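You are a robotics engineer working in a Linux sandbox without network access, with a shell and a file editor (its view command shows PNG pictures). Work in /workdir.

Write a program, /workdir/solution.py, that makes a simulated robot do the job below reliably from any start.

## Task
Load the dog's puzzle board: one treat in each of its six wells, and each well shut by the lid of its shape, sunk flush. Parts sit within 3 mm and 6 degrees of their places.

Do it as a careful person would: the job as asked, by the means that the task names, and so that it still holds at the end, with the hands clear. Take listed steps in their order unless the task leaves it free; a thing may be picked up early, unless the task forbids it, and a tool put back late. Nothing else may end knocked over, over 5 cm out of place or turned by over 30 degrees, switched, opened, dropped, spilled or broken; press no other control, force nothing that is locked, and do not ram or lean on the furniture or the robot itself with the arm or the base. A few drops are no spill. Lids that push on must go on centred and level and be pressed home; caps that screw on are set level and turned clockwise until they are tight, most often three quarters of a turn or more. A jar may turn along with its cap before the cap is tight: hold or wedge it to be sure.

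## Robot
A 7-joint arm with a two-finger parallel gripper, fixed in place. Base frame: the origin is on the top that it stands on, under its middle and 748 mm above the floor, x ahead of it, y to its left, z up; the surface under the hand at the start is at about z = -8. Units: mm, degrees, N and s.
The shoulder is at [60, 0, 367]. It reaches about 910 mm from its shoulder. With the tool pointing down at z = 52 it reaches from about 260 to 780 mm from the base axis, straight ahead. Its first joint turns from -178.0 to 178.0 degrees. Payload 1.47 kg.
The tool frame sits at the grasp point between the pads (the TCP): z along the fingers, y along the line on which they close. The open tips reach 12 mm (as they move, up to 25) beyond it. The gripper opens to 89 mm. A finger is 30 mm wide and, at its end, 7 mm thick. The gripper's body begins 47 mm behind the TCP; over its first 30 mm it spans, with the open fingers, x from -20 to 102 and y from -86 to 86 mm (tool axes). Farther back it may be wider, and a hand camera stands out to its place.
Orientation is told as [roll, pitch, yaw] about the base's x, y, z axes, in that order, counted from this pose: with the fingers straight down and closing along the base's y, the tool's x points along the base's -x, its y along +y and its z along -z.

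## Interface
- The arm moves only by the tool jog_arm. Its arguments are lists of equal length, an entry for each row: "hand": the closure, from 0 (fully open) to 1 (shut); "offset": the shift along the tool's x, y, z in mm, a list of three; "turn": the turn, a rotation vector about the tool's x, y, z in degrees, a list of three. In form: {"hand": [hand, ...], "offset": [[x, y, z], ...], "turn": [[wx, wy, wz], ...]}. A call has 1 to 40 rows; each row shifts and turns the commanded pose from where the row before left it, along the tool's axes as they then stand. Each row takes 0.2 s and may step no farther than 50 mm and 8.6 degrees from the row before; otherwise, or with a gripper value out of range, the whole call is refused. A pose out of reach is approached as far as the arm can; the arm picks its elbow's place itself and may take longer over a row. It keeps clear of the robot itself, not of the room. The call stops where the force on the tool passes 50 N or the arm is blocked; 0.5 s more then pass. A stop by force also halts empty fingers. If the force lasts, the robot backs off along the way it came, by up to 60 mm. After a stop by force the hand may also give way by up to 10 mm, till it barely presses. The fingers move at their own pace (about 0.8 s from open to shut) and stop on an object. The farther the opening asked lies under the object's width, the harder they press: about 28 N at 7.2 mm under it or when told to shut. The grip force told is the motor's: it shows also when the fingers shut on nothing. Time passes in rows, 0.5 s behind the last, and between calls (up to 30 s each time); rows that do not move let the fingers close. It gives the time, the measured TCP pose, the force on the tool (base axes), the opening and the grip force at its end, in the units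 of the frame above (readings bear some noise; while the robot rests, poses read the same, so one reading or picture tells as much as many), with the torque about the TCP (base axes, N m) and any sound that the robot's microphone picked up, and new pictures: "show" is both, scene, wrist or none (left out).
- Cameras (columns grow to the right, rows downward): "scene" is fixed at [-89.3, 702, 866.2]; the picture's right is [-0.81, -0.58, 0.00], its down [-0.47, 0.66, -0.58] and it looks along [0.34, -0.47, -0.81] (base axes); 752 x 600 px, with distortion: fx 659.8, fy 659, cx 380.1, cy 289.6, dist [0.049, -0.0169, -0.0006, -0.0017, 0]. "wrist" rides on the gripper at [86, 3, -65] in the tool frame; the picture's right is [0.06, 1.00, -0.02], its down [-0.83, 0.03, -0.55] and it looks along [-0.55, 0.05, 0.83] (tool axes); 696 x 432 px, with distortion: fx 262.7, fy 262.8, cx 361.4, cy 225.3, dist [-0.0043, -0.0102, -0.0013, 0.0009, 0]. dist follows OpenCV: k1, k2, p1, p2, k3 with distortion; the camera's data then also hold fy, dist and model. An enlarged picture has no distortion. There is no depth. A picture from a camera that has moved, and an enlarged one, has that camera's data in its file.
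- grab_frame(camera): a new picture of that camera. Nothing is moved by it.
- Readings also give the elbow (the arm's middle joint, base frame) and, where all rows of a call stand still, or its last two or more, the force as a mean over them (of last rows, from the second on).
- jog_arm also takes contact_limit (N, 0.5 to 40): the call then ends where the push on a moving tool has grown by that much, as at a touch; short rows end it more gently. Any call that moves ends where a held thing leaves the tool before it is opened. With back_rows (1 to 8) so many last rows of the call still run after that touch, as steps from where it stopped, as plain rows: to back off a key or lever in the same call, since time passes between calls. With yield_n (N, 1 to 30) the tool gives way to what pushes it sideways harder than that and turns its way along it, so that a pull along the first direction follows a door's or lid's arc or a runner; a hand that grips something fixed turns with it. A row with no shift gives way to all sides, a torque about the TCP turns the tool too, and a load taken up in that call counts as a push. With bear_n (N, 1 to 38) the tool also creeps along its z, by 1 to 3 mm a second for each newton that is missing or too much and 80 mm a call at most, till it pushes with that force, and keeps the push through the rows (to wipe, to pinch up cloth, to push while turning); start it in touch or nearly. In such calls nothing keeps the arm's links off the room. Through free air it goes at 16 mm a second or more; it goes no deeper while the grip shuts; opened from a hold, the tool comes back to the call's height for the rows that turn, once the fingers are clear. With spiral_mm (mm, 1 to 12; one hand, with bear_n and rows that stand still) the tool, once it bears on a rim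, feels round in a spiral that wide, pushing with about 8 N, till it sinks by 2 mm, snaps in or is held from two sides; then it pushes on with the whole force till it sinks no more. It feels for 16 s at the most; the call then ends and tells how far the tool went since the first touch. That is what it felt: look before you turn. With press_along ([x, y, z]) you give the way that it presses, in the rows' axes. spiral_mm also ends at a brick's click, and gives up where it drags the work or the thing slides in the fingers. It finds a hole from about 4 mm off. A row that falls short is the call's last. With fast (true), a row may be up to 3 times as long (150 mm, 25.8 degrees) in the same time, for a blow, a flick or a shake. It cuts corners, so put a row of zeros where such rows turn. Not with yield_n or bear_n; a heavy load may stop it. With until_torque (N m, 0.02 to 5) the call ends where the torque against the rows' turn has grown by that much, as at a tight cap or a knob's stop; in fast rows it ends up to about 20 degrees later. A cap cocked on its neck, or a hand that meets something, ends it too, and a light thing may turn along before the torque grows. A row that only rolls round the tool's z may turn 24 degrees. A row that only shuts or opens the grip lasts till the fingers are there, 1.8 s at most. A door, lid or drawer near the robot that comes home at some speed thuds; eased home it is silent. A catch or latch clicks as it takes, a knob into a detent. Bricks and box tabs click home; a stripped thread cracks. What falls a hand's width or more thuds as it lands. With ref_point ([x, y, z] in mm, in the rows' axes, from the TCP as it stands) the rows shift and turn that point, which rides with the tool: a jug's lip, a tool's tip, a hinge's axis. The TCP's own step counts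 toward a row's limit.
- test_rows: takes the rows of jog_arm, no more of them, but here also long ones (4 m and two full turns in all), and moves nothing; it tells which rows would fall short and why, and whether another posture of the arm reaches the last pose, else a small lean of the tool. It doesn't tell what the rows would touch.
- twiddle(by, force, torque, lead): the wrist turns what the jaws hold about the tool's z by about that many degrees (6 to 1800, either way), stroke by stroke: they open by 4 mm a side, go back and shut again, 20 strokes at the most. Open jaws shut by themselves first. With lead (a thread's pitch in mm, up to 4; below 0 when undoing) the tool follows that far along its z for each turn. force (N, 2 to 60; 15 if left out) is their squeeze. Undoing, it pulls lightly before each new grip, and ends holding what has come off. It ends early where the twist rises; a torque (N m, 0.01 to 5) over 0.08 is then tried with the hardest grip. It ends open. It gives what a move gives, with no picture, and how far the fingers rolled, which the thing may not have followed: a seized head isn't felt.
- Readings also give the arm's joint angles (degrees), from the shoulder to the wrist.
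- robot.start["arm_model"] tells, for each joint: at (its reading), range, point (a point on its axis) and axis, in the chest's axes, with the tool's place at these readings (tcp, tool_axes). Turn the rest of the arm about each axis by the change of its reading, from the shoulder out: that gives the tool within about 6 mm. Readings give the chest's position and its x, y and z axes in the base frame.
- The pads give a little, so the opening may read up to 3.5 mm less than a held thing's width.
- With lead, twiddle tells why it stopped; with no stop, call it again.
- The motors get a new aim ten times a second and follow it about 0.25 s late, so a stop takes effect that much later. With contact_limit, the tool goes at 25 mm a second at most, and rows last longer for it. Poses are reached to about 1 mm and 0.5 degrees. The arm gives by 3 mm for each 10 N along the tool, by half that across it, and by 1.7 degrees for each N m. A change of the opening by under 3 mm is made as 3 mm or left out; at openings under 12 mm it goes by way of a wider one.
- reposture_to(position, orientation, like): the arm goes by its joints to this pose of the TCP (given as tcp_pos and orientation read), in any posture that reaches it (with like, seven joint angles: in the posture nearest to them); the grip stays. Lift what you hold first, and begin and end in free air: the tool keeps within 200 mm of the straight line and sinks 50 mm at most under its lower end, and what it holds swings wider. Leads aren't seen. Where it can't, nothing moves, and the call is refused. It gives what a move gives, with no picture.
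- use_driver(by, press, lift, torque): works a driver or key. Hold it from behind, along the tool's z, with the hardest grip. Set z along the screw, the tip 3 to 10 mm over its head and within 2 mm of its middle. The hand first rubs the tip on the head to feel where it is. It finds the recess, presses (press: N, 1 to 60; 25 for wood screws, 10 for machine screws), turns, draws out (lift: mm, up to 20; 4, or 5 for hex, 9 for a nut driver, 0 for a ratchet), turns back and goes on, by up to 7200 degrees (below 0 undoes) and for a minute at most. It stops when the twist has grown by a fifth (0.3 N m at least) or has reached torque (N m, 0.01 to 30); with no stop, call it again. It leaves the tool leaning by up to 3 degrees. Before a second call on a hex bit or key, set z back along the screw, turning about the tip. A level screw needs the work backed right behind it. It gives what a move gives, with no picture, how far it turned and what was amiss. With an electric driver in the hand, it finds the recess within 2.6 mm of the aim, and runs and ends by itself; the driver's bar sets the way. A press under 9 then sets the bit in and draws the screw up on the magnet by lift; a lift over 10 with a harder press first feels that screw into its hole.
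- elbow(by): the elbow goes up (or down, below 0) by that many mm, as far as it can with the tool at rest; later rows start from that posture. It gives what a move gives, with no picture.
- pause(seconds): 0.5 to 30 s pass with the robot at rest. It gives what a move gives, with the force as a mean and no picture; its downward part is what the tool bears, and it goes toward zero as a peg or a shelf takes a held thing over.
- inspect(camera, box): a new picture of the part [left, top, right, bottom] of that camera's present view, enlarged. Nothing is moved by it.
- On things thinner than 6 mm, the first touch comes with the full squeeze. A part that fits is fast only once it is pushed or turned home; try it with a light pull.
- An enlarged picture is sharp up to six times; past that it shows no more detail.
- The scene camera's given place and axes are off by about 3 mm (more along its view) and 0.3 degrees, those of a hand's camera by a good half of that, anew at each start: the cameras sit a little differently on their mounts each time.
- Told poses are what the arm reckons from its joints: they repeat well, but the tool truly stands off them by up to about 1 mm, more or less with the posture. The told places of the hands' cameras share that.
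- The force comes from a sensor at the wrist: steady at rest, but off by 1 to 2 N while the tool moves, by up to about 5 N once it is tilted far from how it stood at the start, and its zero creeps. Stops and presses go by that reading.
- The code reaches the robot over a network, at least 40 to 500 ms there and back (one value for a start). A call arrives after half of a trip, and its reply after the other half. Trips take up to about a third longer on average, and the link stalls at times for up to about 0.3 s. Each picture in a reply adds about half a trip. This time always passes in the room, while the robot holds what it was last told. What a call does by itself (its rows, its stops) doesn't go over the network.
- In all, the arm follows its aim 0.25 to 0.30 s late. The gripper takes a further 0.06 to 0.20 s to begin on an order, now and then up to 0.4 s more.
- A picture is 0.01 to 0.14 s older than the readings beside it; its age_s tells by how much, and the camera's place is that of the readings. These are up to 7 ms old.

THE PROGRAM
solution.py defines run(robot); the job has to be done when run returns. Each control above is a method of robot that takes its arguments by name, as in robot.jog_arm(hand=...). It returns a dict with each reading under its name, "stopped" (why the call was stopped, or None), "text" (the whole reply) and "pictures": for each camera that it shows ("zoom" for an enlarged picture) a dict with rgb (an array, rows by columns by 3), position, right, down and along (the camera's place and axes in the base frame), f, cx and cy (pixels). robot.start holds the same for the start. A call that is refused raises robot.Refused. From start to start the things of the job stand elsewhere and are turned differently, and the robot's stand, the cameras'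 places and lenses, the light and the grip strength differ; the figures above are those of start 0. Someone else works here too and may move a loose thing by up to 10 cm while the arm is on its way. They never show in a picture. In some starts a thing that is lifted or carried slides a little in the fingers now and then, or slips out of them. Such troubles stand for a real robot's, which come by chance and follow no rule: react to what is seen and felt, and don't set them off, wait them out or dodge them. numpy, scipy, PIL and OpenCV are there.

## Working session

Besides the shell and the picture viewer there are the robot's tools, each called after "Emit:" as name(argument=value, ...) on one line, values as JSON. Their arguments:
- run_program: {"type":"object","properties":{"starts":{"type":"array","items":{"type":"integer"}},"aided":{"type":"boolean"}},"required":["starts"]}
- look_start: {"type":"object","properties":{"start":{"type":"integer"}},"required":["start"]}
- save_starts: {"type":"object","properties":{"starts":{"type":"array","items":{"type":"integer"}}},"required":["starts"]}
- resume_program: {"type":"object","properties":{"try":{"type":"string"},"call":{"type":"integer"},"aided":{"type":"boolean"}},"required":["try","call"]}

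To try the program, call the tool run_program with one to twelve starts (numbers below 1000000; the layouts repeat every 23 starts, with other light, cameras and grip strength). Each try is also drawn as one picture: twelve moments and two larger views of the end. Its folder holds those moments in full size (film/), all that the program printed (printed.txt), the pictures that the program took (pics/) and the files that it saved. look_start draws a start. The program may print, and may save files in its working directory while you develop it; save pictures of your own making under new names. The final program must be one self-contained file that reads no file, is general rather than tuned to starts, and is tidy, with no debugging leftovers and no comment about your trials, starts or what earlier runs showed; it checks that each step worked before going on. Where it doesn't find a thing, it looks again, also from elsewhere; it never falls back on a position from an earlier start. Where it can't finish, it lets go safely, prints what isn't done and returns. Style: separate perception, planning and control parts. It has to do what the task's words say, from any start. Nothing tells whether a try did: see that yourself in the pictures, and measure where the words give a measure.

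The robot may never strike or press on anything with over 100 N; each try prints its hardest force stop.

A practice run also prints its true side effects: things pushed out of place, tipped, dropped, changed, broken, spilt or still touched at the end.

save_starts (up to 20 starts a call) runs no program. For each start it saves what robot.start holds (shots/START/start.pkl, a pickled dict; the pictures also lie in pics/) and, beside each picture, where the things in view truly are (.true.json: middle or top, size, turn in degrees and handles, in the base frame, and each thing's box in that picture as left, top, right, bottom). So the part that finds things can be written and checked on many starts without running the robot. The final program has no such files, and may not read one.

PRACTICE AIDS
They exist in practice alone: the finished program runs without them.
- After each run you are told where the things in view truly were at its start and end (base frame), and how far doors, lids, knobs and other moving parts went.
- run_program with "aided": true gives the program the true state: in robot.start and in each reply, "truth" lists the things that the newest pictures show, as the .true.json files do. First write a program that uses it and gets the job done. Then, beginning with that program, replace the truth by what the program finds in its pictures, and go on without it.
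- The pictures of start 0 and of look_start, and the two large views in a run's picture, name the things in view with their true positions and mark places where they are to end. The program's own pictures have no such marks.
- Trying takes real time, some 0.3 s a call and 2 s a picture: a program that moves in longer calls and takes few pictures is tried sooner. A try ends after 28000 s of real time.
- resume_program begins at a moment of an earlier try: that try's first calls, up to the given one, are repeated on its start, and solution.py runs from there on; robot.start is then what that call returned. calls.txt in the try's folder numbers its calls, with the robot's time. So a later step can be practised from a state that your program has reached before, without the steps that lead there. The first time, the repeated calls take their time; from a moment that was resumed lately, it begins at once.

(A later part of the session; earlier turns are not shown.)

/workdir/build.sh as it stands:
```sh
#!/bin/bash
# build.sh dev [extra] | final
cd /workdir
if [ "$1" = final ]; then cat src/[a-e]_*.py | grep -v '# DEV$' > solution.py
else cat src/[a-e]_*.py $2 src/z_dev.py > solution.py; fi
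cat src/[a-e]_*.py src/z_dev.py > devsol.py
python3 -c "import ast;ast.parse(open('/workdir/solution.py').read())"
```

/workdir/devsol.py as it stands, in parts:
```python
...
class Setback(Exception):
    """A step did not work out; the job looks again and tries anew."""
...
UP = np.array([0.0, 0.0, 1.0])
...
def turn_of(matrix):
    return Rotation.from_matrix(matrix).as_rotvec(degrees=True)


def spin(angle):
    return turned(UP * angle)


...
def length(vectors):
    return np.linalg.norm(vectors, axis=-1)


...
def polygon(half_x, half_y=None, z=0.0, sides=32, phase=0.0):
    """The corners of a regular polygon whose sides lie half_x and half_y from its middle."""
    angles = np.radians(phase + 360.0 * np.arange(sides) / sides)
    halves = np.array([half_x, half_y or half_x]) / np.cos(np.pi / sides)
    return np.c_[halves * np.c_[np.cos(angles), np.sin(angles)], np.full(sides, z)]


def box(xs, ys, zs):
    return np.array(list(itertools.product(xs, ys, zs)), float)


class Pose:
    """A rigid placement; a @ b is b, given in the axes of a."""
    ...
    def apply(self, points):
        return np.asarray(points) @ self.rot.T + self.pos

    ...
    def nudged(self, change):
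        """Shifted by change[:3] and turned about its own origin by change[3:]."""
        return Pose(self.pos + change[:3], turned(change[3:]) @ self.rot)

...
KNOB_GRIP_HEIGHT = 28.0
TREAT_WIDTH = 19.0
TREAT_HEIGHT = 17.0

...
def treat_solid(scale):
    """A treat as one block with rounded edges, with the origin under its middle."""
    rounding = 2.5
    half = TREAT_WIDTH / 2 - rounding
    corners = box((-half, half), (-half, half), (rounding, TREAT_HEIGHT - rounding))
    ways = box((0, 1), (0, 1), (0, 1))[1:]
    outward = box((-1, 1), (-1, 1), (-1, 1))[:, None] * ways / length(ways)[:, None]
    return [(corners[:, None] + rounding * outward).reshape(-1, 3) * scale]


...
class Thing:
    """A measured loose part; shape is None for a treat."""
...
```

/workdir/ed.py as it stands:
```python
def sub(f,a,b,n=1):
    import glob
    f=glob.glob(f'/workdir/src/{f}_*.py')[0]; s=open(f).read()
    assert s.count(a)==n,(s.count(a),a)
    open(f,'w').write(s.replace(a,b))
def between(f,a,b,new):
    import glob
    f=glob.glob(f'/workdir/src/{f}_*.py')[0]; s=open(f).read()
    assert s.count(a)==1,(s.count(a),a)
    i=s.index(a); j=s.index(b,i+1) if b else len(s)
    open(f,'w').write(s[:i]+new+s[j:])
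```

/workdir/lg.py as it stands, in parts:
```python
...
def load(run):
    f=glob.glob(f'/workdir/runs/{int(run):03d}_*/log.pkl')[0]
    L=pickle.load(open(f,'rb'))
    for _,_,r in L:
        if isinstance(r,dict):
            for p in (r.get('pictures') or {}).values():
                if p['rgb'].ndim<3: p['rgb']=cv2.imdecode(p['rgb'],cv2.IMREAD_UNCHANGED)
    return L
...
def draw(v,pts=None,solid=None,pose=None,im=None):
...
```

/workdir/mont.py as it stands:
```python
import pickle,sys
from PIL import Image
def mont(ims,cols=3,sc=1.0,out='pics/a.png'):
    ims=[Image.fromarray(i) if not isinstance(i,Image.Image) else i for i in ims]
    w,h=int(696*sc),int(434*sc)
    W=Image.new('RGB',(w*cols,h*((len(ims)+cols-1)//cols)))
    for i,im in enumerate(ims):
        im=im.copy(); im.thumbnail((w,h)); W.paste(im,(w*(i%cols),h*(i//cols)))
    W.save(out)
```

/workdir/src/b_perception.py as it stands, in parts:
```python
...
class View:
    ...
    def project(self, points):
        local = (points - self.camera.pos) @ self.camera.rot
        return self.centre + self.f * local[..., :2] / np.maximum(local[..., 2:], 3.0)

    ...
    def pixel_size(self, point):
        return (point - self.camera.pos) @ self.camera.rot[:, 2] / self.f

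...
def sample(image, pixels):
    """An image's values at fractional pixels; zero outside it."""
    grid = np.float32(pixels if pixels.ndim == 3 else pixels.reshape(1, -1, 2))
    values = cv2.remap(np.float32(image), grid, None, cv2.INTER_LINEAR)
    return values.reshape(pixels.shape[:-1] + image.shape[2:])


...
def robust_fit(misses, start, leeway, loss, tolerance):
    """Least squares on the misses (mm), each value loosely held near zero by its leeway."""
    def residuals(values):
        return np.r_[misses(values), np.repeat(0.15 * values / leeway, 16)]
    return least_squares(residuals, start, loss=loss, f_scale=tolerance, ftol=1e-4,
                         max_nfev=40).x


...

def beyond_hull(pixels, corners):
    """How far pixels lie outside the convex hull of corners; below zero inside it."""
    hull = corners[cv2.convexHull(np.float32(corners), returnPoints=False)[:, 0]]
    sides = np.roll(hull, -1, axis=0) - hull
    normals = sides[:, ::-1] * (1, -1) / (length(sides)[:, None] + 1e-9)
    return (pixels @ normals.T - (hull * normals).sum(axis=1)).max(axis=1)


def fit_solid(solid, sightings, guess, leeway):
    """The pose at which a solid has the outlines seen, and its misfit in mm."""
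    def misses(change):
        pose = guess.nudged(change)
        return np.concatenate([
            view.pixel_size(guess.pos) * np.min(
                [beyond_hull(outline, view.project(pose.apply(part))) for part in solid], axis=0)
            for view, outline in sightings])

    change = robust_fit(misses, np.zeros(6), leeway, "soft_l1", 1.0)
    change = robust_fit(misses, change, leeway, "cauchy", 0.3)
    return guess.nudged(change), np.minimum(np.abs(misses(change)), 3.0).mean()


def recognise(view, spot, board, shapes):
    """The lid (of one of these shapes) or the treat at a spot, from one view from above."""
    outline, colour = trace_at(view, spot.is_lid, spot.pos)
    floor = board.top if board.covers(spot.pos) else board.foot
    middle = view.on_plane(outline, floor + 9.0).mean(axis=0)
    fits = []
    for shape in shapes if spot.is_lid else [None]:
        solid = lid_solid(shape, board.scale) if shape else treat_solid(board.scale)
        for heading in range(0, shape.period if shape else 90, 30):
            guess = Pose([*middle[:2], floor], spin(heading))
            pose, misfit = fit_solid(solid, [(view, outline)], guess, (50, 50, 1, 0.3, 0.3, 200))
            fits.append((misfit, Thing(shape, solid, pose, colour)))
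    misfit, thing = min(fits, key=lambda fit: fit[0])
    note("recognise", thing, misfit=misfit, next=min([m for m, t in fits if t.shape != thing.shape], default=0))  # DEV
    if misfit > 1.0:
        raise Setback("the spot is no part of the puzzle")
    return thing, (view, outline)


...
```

View /workdir/pics/a.png

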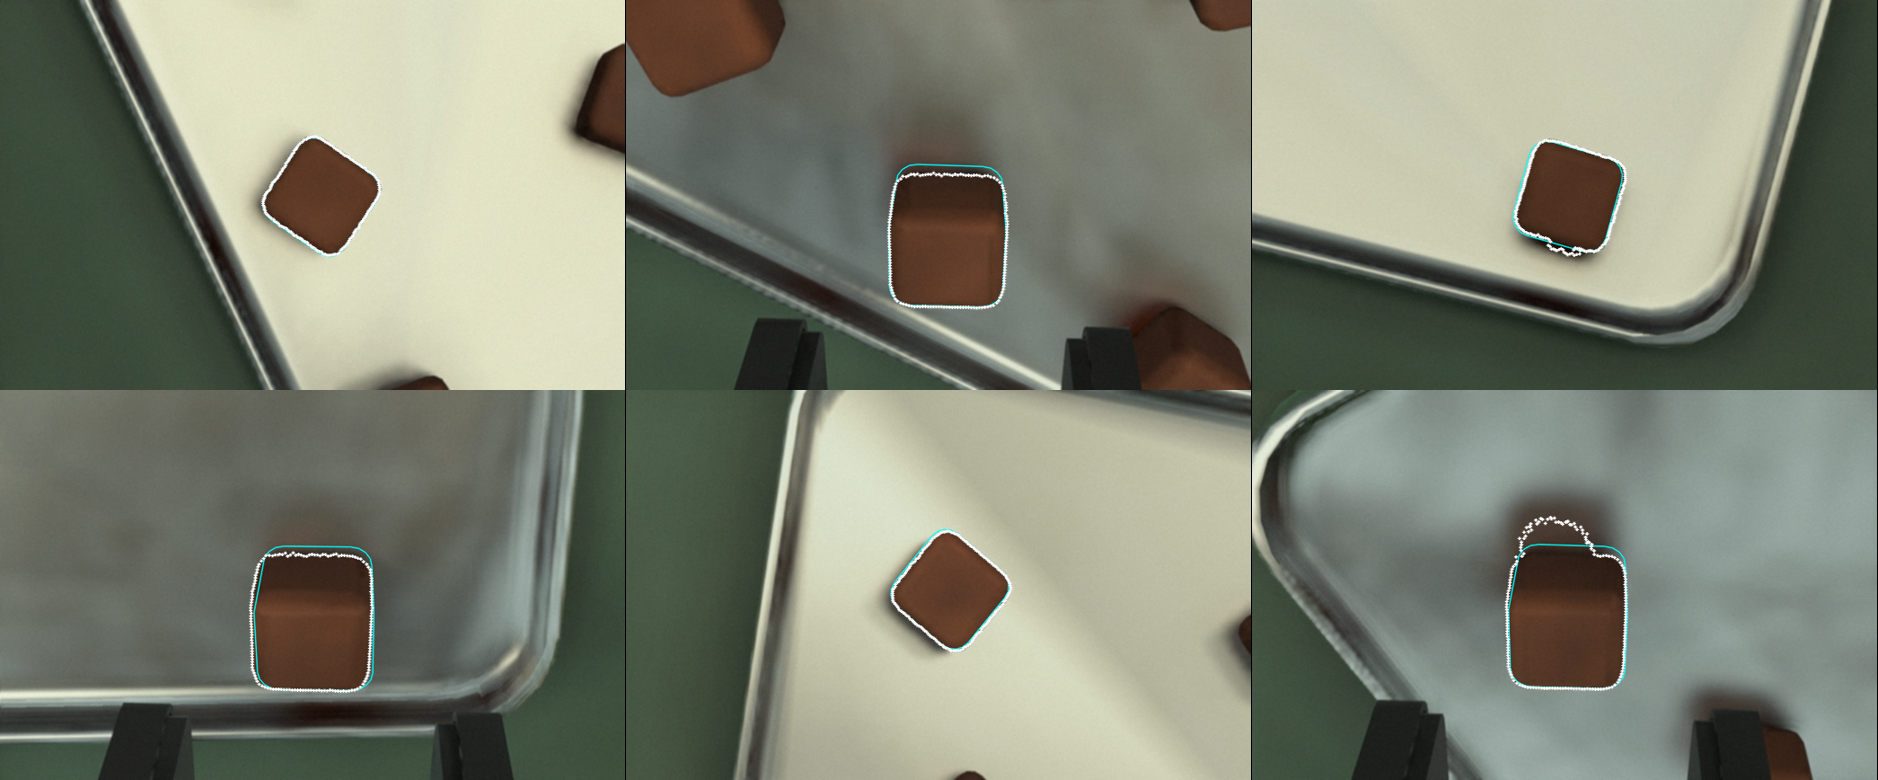

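```bash
cd /workdir; cat > e1.py <<'E'
from ed import *
between('b','def beyond_hull(pixels, corners):','def fit_solid','''def hull_sides(corners):
    """The start, run and outward normal of each side of the convex hull of these pixels."""
    hull = corners[cv2.convexHull(np.float32(corners), returnPoints=False)[:, 0]]
    sides = np.roll(hull, -1, axis=0) - hull
    return hull, sides, sides[:, ::-1] * (1, -1) / (length(sides)[:, None] + 1e-9)


def beyond_solid(view, solid, pose, pixels):
    """How many mm the pixels lie outside a solid's silhouette; below zero inside it."""
    hulls = [hull_sides(view.project(pose.apply(part))) for part in solid]
    gaps = [(pixels @ normals.T - (starts * normals).sum(axis=1)).max(axis=1)
            for starts, _, normals in hulls]
    return np.min(gaps, axis=0) * view.pixel_size(pose.pos)


def silhouette(view, solid, pose):
    """Pixels along the part of a solid's silhouette that is in sight, and the normals there."""
    spacing = 0.8 / view.pixel_size(pose.pos)
    marks = []
    for part in solid:
        starts, sides, normals = hull_sides(view.project(pose.apply(part)))
        ends = np.r_[0.0, np.cumsum(length(sides))]
        places = np.interp(np.arange(0.0, ends[-1] - 0.1, spacing), ends, np.arange(len(ends)))
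        index = np.int32(places)
        marks.append(np.c_[starts[index] + sides[index] * (places % 1)[:, None], normals[index]])
    pixels, normals = np.hsplit(np.vstack(marks), 2)
    shown = ((beyond_solid(view, solid, pose, pixels) > -0.1)
             & (sample(view.clear, pixels + 4 * normals) > 0.99)
             & (sample(view.clear, pixels - 4 * normals) > 0.99))
    return pixels[shown], normals[shown]


def snap(view, thing, reach):
    """The colour edges within reach (mm) of a thing's silhouette, and how many were sought."""
    pixels, normals = silhouette(view, thing.solid, thing.pose)
    if len(pixels) < 12:
        raise Setback("the thing is out of sight")
    span = reach / view.pixel_size(thing.pose.pos) + 3.0
    lines = pixels[:, None] + np.arange(-span, span, 0.5)[:, None] * normals[:, None]
    hues = np.diff(sample(view.rgb, lines), axis=2)
    slopes = length(ndimage.gaussian_filter1d(hues, 2.0, axis=1, order=1, mode="nearest"))
    unlike = length(sample(view.colour, lines) - thing.colour)
    unlike[sample(view.clear, lines) < 0.99] = np.nan
    leaving = np.nan_to_num(unlike[:, 12:] - unlike[:, :-12])
    scores = slopes[:, 6:-6] * np.clip(leaving - 0.08, 0.0, 0.5)
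    edges = lines[np.arange(len(lines)), scores.argmax(axis=1) + 6]
    return edges[scores.max(axis=1) > 0], len(pixels)


''')
between('b','def fit_solid','def recognise','''def fit_solid(solid, sightings, guess, leeway):
    """The pose at which a solid has the outlines seen, and its misfit in mm."""
    def misses(change):
        pose = guess.nudged(change)
        return np.concatenate([beyond_solid(view, solid, pose, outline)
                               for view, outline in sightings])

    change = robust_fit(misses, np.zeros(6), leeway, "soft_l1", 1.0)
    change = robust_fit(misses, change, leeway, "cauchy", 0.3)
    return guess.nudged(change), np.minimum(np.abs(misses(change)), 3.0).mean()


def follow(thing, view, leeway, sightings=()):
    """The thing as a view shows it near its known pose, and the share of its outline that fits."""
    guess = thing.pose
    for reach in (8.0, 3.0, 1.2):
        outline, sought = snap(view, thing, reach)
        if len(outline) < 10:
            return thing, 0.0
        pose, _ = fit_solid(thing.solid, [*sightings, (view, outline)], guess, leeway)
        thing = replace(thing, pose=pose)
    return thing, np.sum(np.abs(beyond_solid(view, thing.solid, pose, outline)) < 0.7) / sought


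''')
E
python3 e1.py; ./build.sh dev; cat > t4.py <<'E'
from lg import *
rec=pickle.load(open('rec.pkl','rb'))
ids=(30,47,70,90,107,123); k=.9326
def solid(q):
    w,rounding,H=q
    half = w / 2 - rounding
    corners = box((-half, half), (-half, half), (rounding, H - rounding))
    ways = box((0, 1), (0, 1), (0, 1))[1:]
    outward = box((-1, 1), (-1, 1), (-1, 1))[:, None] * ways / length(ways)[:, None]
    return ((corners[:, None] + rounding * outward).reshape(-1, 3)-UP*H/2) * k
for i in ids:
    S,s,g,p,m=rec[i]; col=sample(s[0][0].colour,s[0][0].project(p.apply([[0,0,10.]])))[0]
    for j,(v,o) in enumerate(s): s[j]=(v,snap(v,Thing(None,S,p,col),2.5)[0])
def poses(x):
    for j,i in enumerate(ids):
        _,s,g,p,m=rec[i]; d=x[4+3*j:7+3*j]
        yield s,Pose([p.pos[0]+d[0],p.pos[1]+d[1],x[3]],spin(p.heading+d[2]))
def res(x):
    S=solid(x[:3]); o=[]
    for s,P in poses(x):
        for v,ol in s: o.append(beyond_solid(v,[S],P,ol))
    return np.concatenate(o)
x0=np.r_[19,3,17,2.4,np.zeros(18)]
r=least_squares(lambda x:np.r_[res(x),.1*(x-x0)],x0,loss='cauchy',f_scale=.3)
print(r.x[:4],np.abs(r.fun).mean())
mont([draw(v,ol,[solid(r.x[:3])],P) for s,P in poses(r.x) for v,ol in s][:6],3,.9)
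E
python3 t4.py
```

```text
[18.56  3.1  16.4   2.79] 0.1959846759177814
```

View /workdir/pics/a.png

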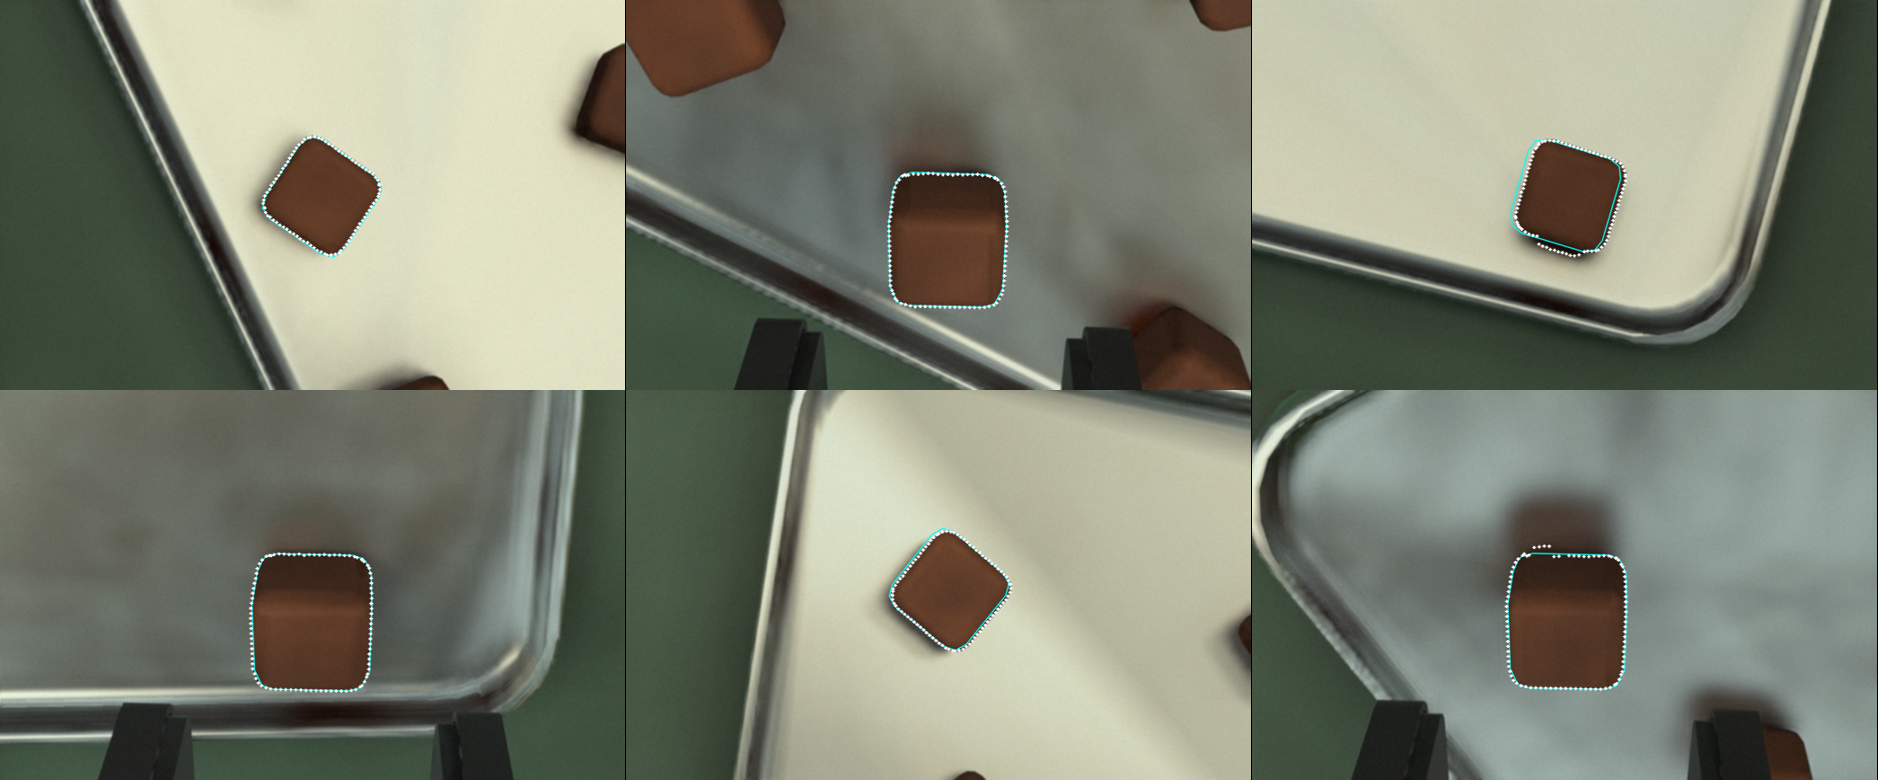

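```bash
cd /workdir; python3 - <<'E'
from ed import *
sub('a','TREAT_WIDTH = 19.0\nTREAT_HEIGHT = 17.0','TREAT_WIDTH = 18.6\nTREAT_HEIGHT = 16.5')
sub('a','rounding = 2.5','rounding = 3.1')
E
./build.sh dev; cat > t2.py <<'E'
from lg import *
rec=pickle.load(open('rec.pkl','rb'))
ims=[]; ks=list(rec); rng=np.random.default_rng(0)
for i in (38,114,150,171,191,211,232,250,297):
    solid,s,g,p,m=rec[i]; v,o=s[-1]
    if len(solid)==1: solid=treat_solid(.9326)
    _,s0,_,p0,_=rec[ks[ks.index(i)-2]]; col=np.median(sample(s0[0][0].colour,s0[0][0].project(p0.apply(polygon(5 if len(solid)==1 else 15,z=8.)))),axis=0)
    t,a=follow(Thing(None,solid,g,col),v,(1, 1, 0.7, 0.5, 0.5, 2))
    print(i,f'{a:.2f}',t.pose.pos-g.pos,turn_of(t.pose.rot@g.rot.T))
    for _ in range(3):
        d=rng.uniform(-1,1,6)*(4,4,3,0,0,8); g2=g.nudged(d)
        t2,a2=follow(Thing(None,solid,g2,col),v,(5, 5, 5, 3, 3, 10))
        print('      ',d,f'{a2:.2f}',t2.pose.pos-g.pos,turn_of(t2.pose.rot@g.rot.T))
    im=draw(v,snap(v,t,1.2)[0],solid,t.pose); im[~v.clear]=im[~v.clear]//2+(0,0,60); ims.append(im)
mont(ims,3,.9)
E
python3 t2.py
```

```text
38 1.00 [-0.3  -0.25  0.37] [ 0.01 -0.    0.07]
       [ 1.1  -1.84 -2.75 -0.    0.    6.6 ] 1.00 [-0.12 -0.35  0.49] [-0.47 -0.25  1.12]
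       [ 0.85  1.84  0.26  0.    0.   -7.96] 1.00 [ 0.04 -0.25  0.67] [ 0.51  0.19 -0.65]
       [ 2.86 -3.73  1.38 -0.    0.    0.66] 1.00 [ 0.15 -0.39  0.71] [-0.09 -0.12 -0.01]
114 0.88 [-0.07 -0.55  1.28] [-0.    0.01  0.17]
       [-1.6  -0.62 -2.83 -0.    0.    2.36] 0.91 [0.44 0.09 2.1 ] [-0.28 -0.18 -0.07]
       [ 0.92 -0.93  2.98  0.    0.    2.41] 0.88 [0.64 0.24 2.3 ] [-0.16 -0.31 -0.07]
       [ 1.51 -0.89 -2.19  0.    0.   -3.04] 0.88 [0.72 0.06 2.16] [-0.13  0.13 -0.81]
150 1.00 [ 0.5  -0.47 -0.88] [-0.09 -0.03 -0.44]
       [-0.11  3.12  2.6  -0.    0.   -2.85] 1.00 [ 0.58 -0.64 -0.78] [-1.15 -0.4   0.02]
       [ 0.75 -1.3  -0.65  0.   -0.    1.97] 1.00 [ 0.59 -0.66 -0.78] [-1.26 -0.46  0.13]
       [-3.33  2.66  1.72 -0.    0.   -7.06] 1.00 [ 0.57 -0.64 -0.76] [-1.14 -0.33 -0.06]
171 1.00 [-0.43 -0.37 -0.6 ] [-0.12  0.11 -0.25]
       [-1.31 -2.8  -0.3   0.   -0.   -7.17] 1.00 [-0.63 -0.51 -0.5 ] [ -0.91   0.95 -11.3 ]
       [-0.76 -2.41 -2.46  0.   -0.    2.75] 1.00 [-0.62 -0.51 -0.5 ] [-0.77  1.11 -0.26]
       [-2.4   3.54 -0.81 -0.    0.    6.83] 1.00 [-0.64 -0.51 -0.48] [-0.72  1.3  10.15]
191 1.00 [-0.05 -0.07  0.04] [ 0.01 -0.01  0.14]
       [-0.48  3.64 -0.   -0.    0.    7.92] 1.00 [-0.04 -0.06  0.06] [0.   0.02 0.14]
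       [ 3.59 -0.32  1.55 -0.    0.    4.57] 1.00 [-0.03 -0.06  0.05] [ 0.04 -0.06  0.11]
       [-0.68  1.88  1.27  0.   -0.    3.66] 1.00 [-0.04 -0.05  0.06] [0.1  0.02 0.1 ]
211 0.99 [-0.29 -0.24 -0.23] [ 0.09  0.   -0.06]
       [ 3.42  3.74 -2.91  0.    0.    7.32] 0.99 [-0.32 -0.21 -0.26] [ 0.27  0.   -0.1 ]
       [-2.81  3.78  2.34  0.   -0.   -4.28] 0.99 [-0.3  -0.21 -0.2 ] [ 0.35  0.1  -0.08]
       [ 2.42  3.39 -1.4   0.   -0.    6.9 ] 0.99 [-0.32 -0.22 -0.24] [ 0.21  0.07 -0.05]
232 1.00 [ 0.06 -0.43 -0.47] [ 0.01 -0.01  0.1 ]
       [-3.68  1.86  0.69 -0.    0.   -7.74] 1.00 [ 0.04 -0.5  -0.58] [-0.19 -0.22  0.17]
       [ 2.06  0.1   2.57 -0.    0.   -6.93] 1.00 [ 0.06 -0.48 -0.59] [-0.08 -0.28  0.18]
       [-1.25 -0.56  2.8   0.   -0.   -4.13] 1.00 [ 0.06 -0.46 -0.56] [-0.01 -0.21  0.1 ]
250 0.99 [0.28 0.19 0.19] [-0.29  0.18  0.45]
       [ 3.1  -2.19 -2.25 -0.    0.    0.87] 1.00 [0.32 0.09 0.34] [-0.57  0.38  0.59]
       [ 2.48  0.48 -1.27 -0.    0.    2.02] 1.00 [0.29 0.1  0.37] [-0.49  0.56  0.58]
       [ 3.67 -1.04  0.32  0.    0.   -5.67] 1.00 [0.29 0.11 0.38] [-0.45  0.61  0.58]
297 1.00 [ 0.15 -0.24 -0.39] [-0.   -0.01  0.11]
       [-0.75  3.28 -2.74  0.   -0.    5.28] 1.00 [ 0.16 -0.21 -0.5 ] [ 0.33 -0.21  0.01]
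       [-3.92 -1.08 -2.53  0.   -0.    3.24] 1.00 [ 0.18 -0.25 -0.42] [ 0.01 -0.19  0.17]
       [ 3.55 -2.99  2.19 -0.   -0.   -1.12] 1.00 [ 0.16 -0.24 -0.39] [-0.   -0.09  0.11]
```

View /workdir/pics/a.png

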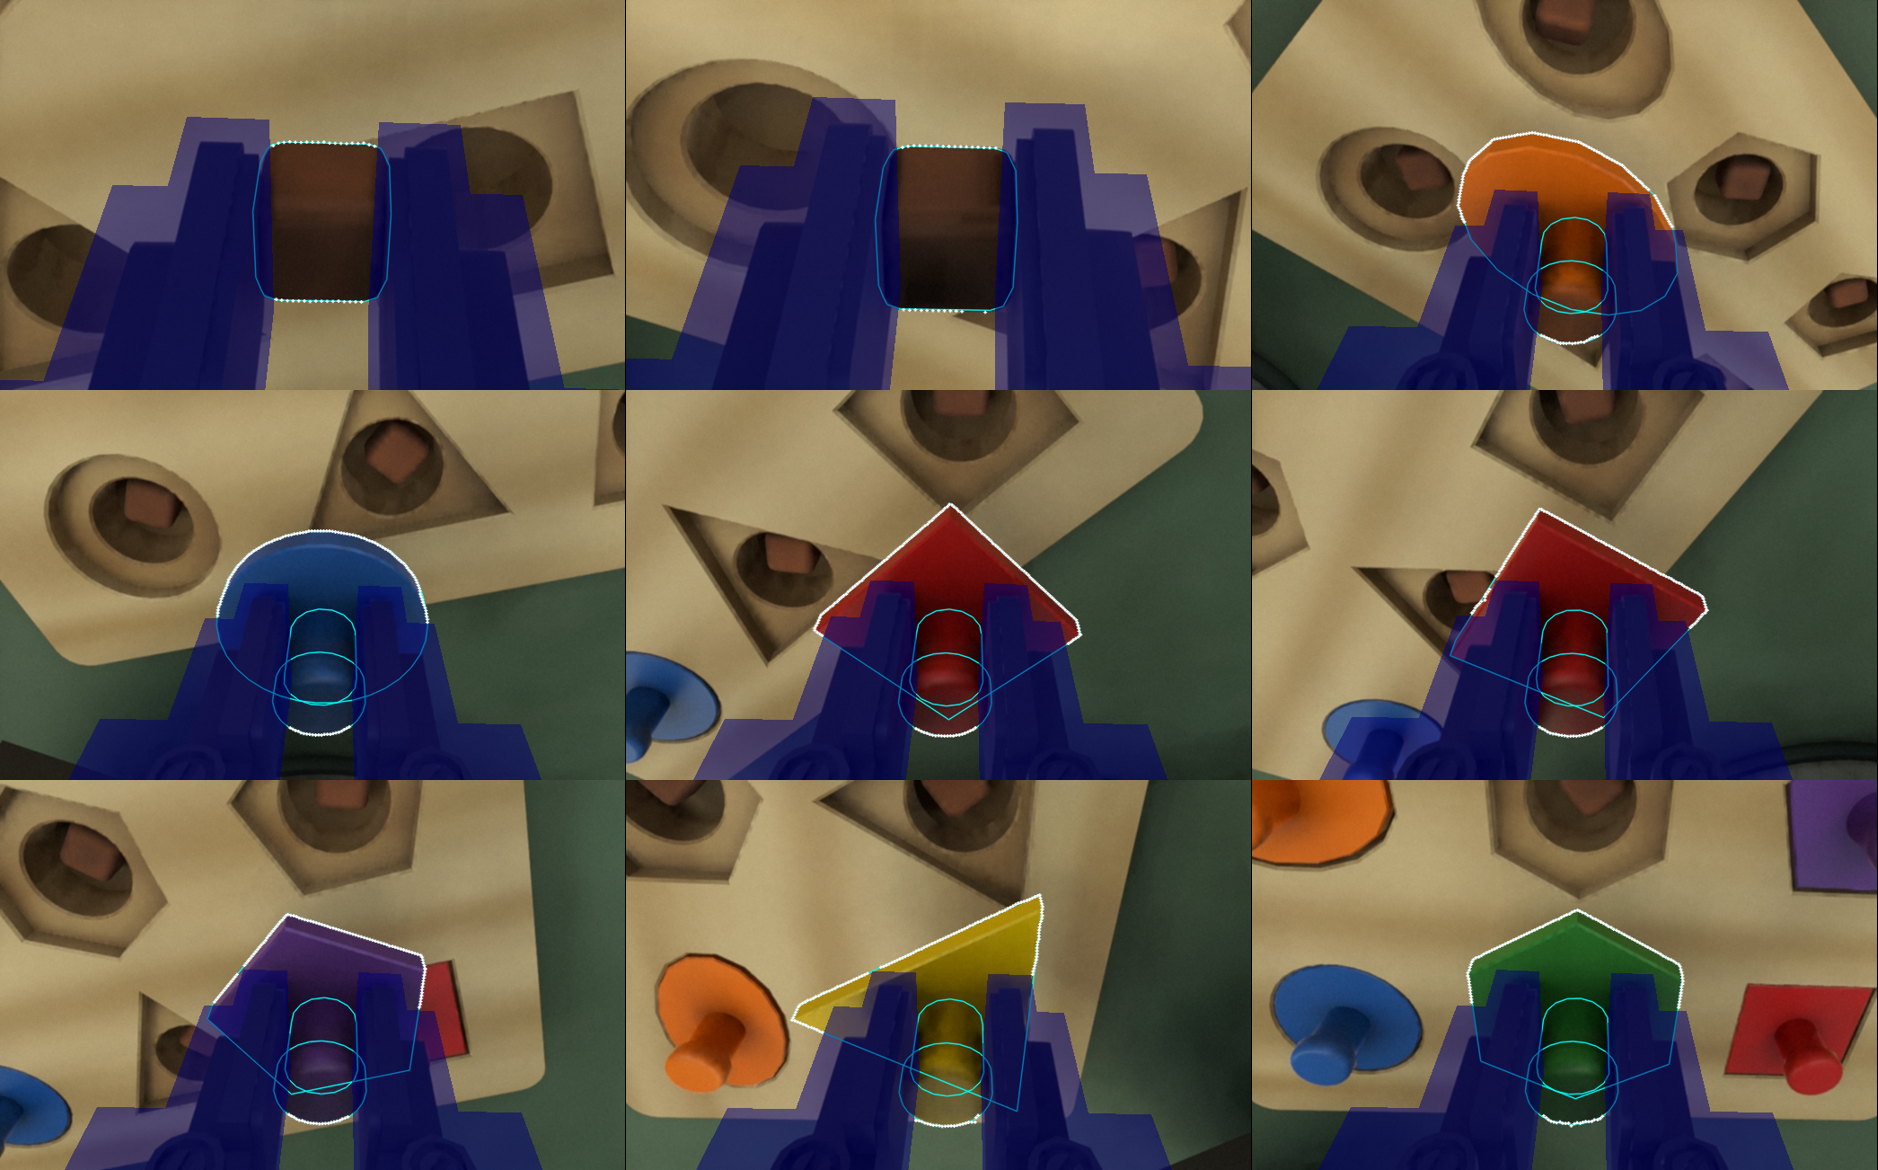

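```bash
cd /workdir; cat > t5.py <<'E'
from lg import *
L=load(6)
print([ (t['centre'],t['foot_top_z'],t['tilt']) for t in L[137][2]['truth'] if 'treat' in t['name']])
ims=[]
for i in (85,137,149):
    v=view(L,i); d=v.colour[...,0]-v.colour[...,1]
    ims+= [np.uint8(v.rgb), cv2.applyColorMap(np.uint8(np.clip((d+.5)*255,0,255)),cv2.COLORMAP_JET)[...,::-1]]
mont(ims,2,.9)
E
python3 t5.py
```

```text
[([274.0, 156.0, 6.0], [-2.0, 14.0], 0), ([257.0, 282.0, 10.0], [-2.0, 22.0], 50), ([333.0, 224.0, 6.0], [-2.0, 14.0], 0), ([342.0, 98.0, 6.0], [-2.0, 14.0], 0), ([401.0, 166.0, 6.0], [-2.0, 14.0], 0), ([207.0, 216.0, 6.0], [-2.0, 14.0], 0), ([65.0, 428.0, -3.0], [-8.0, 3.0], 0)]
```

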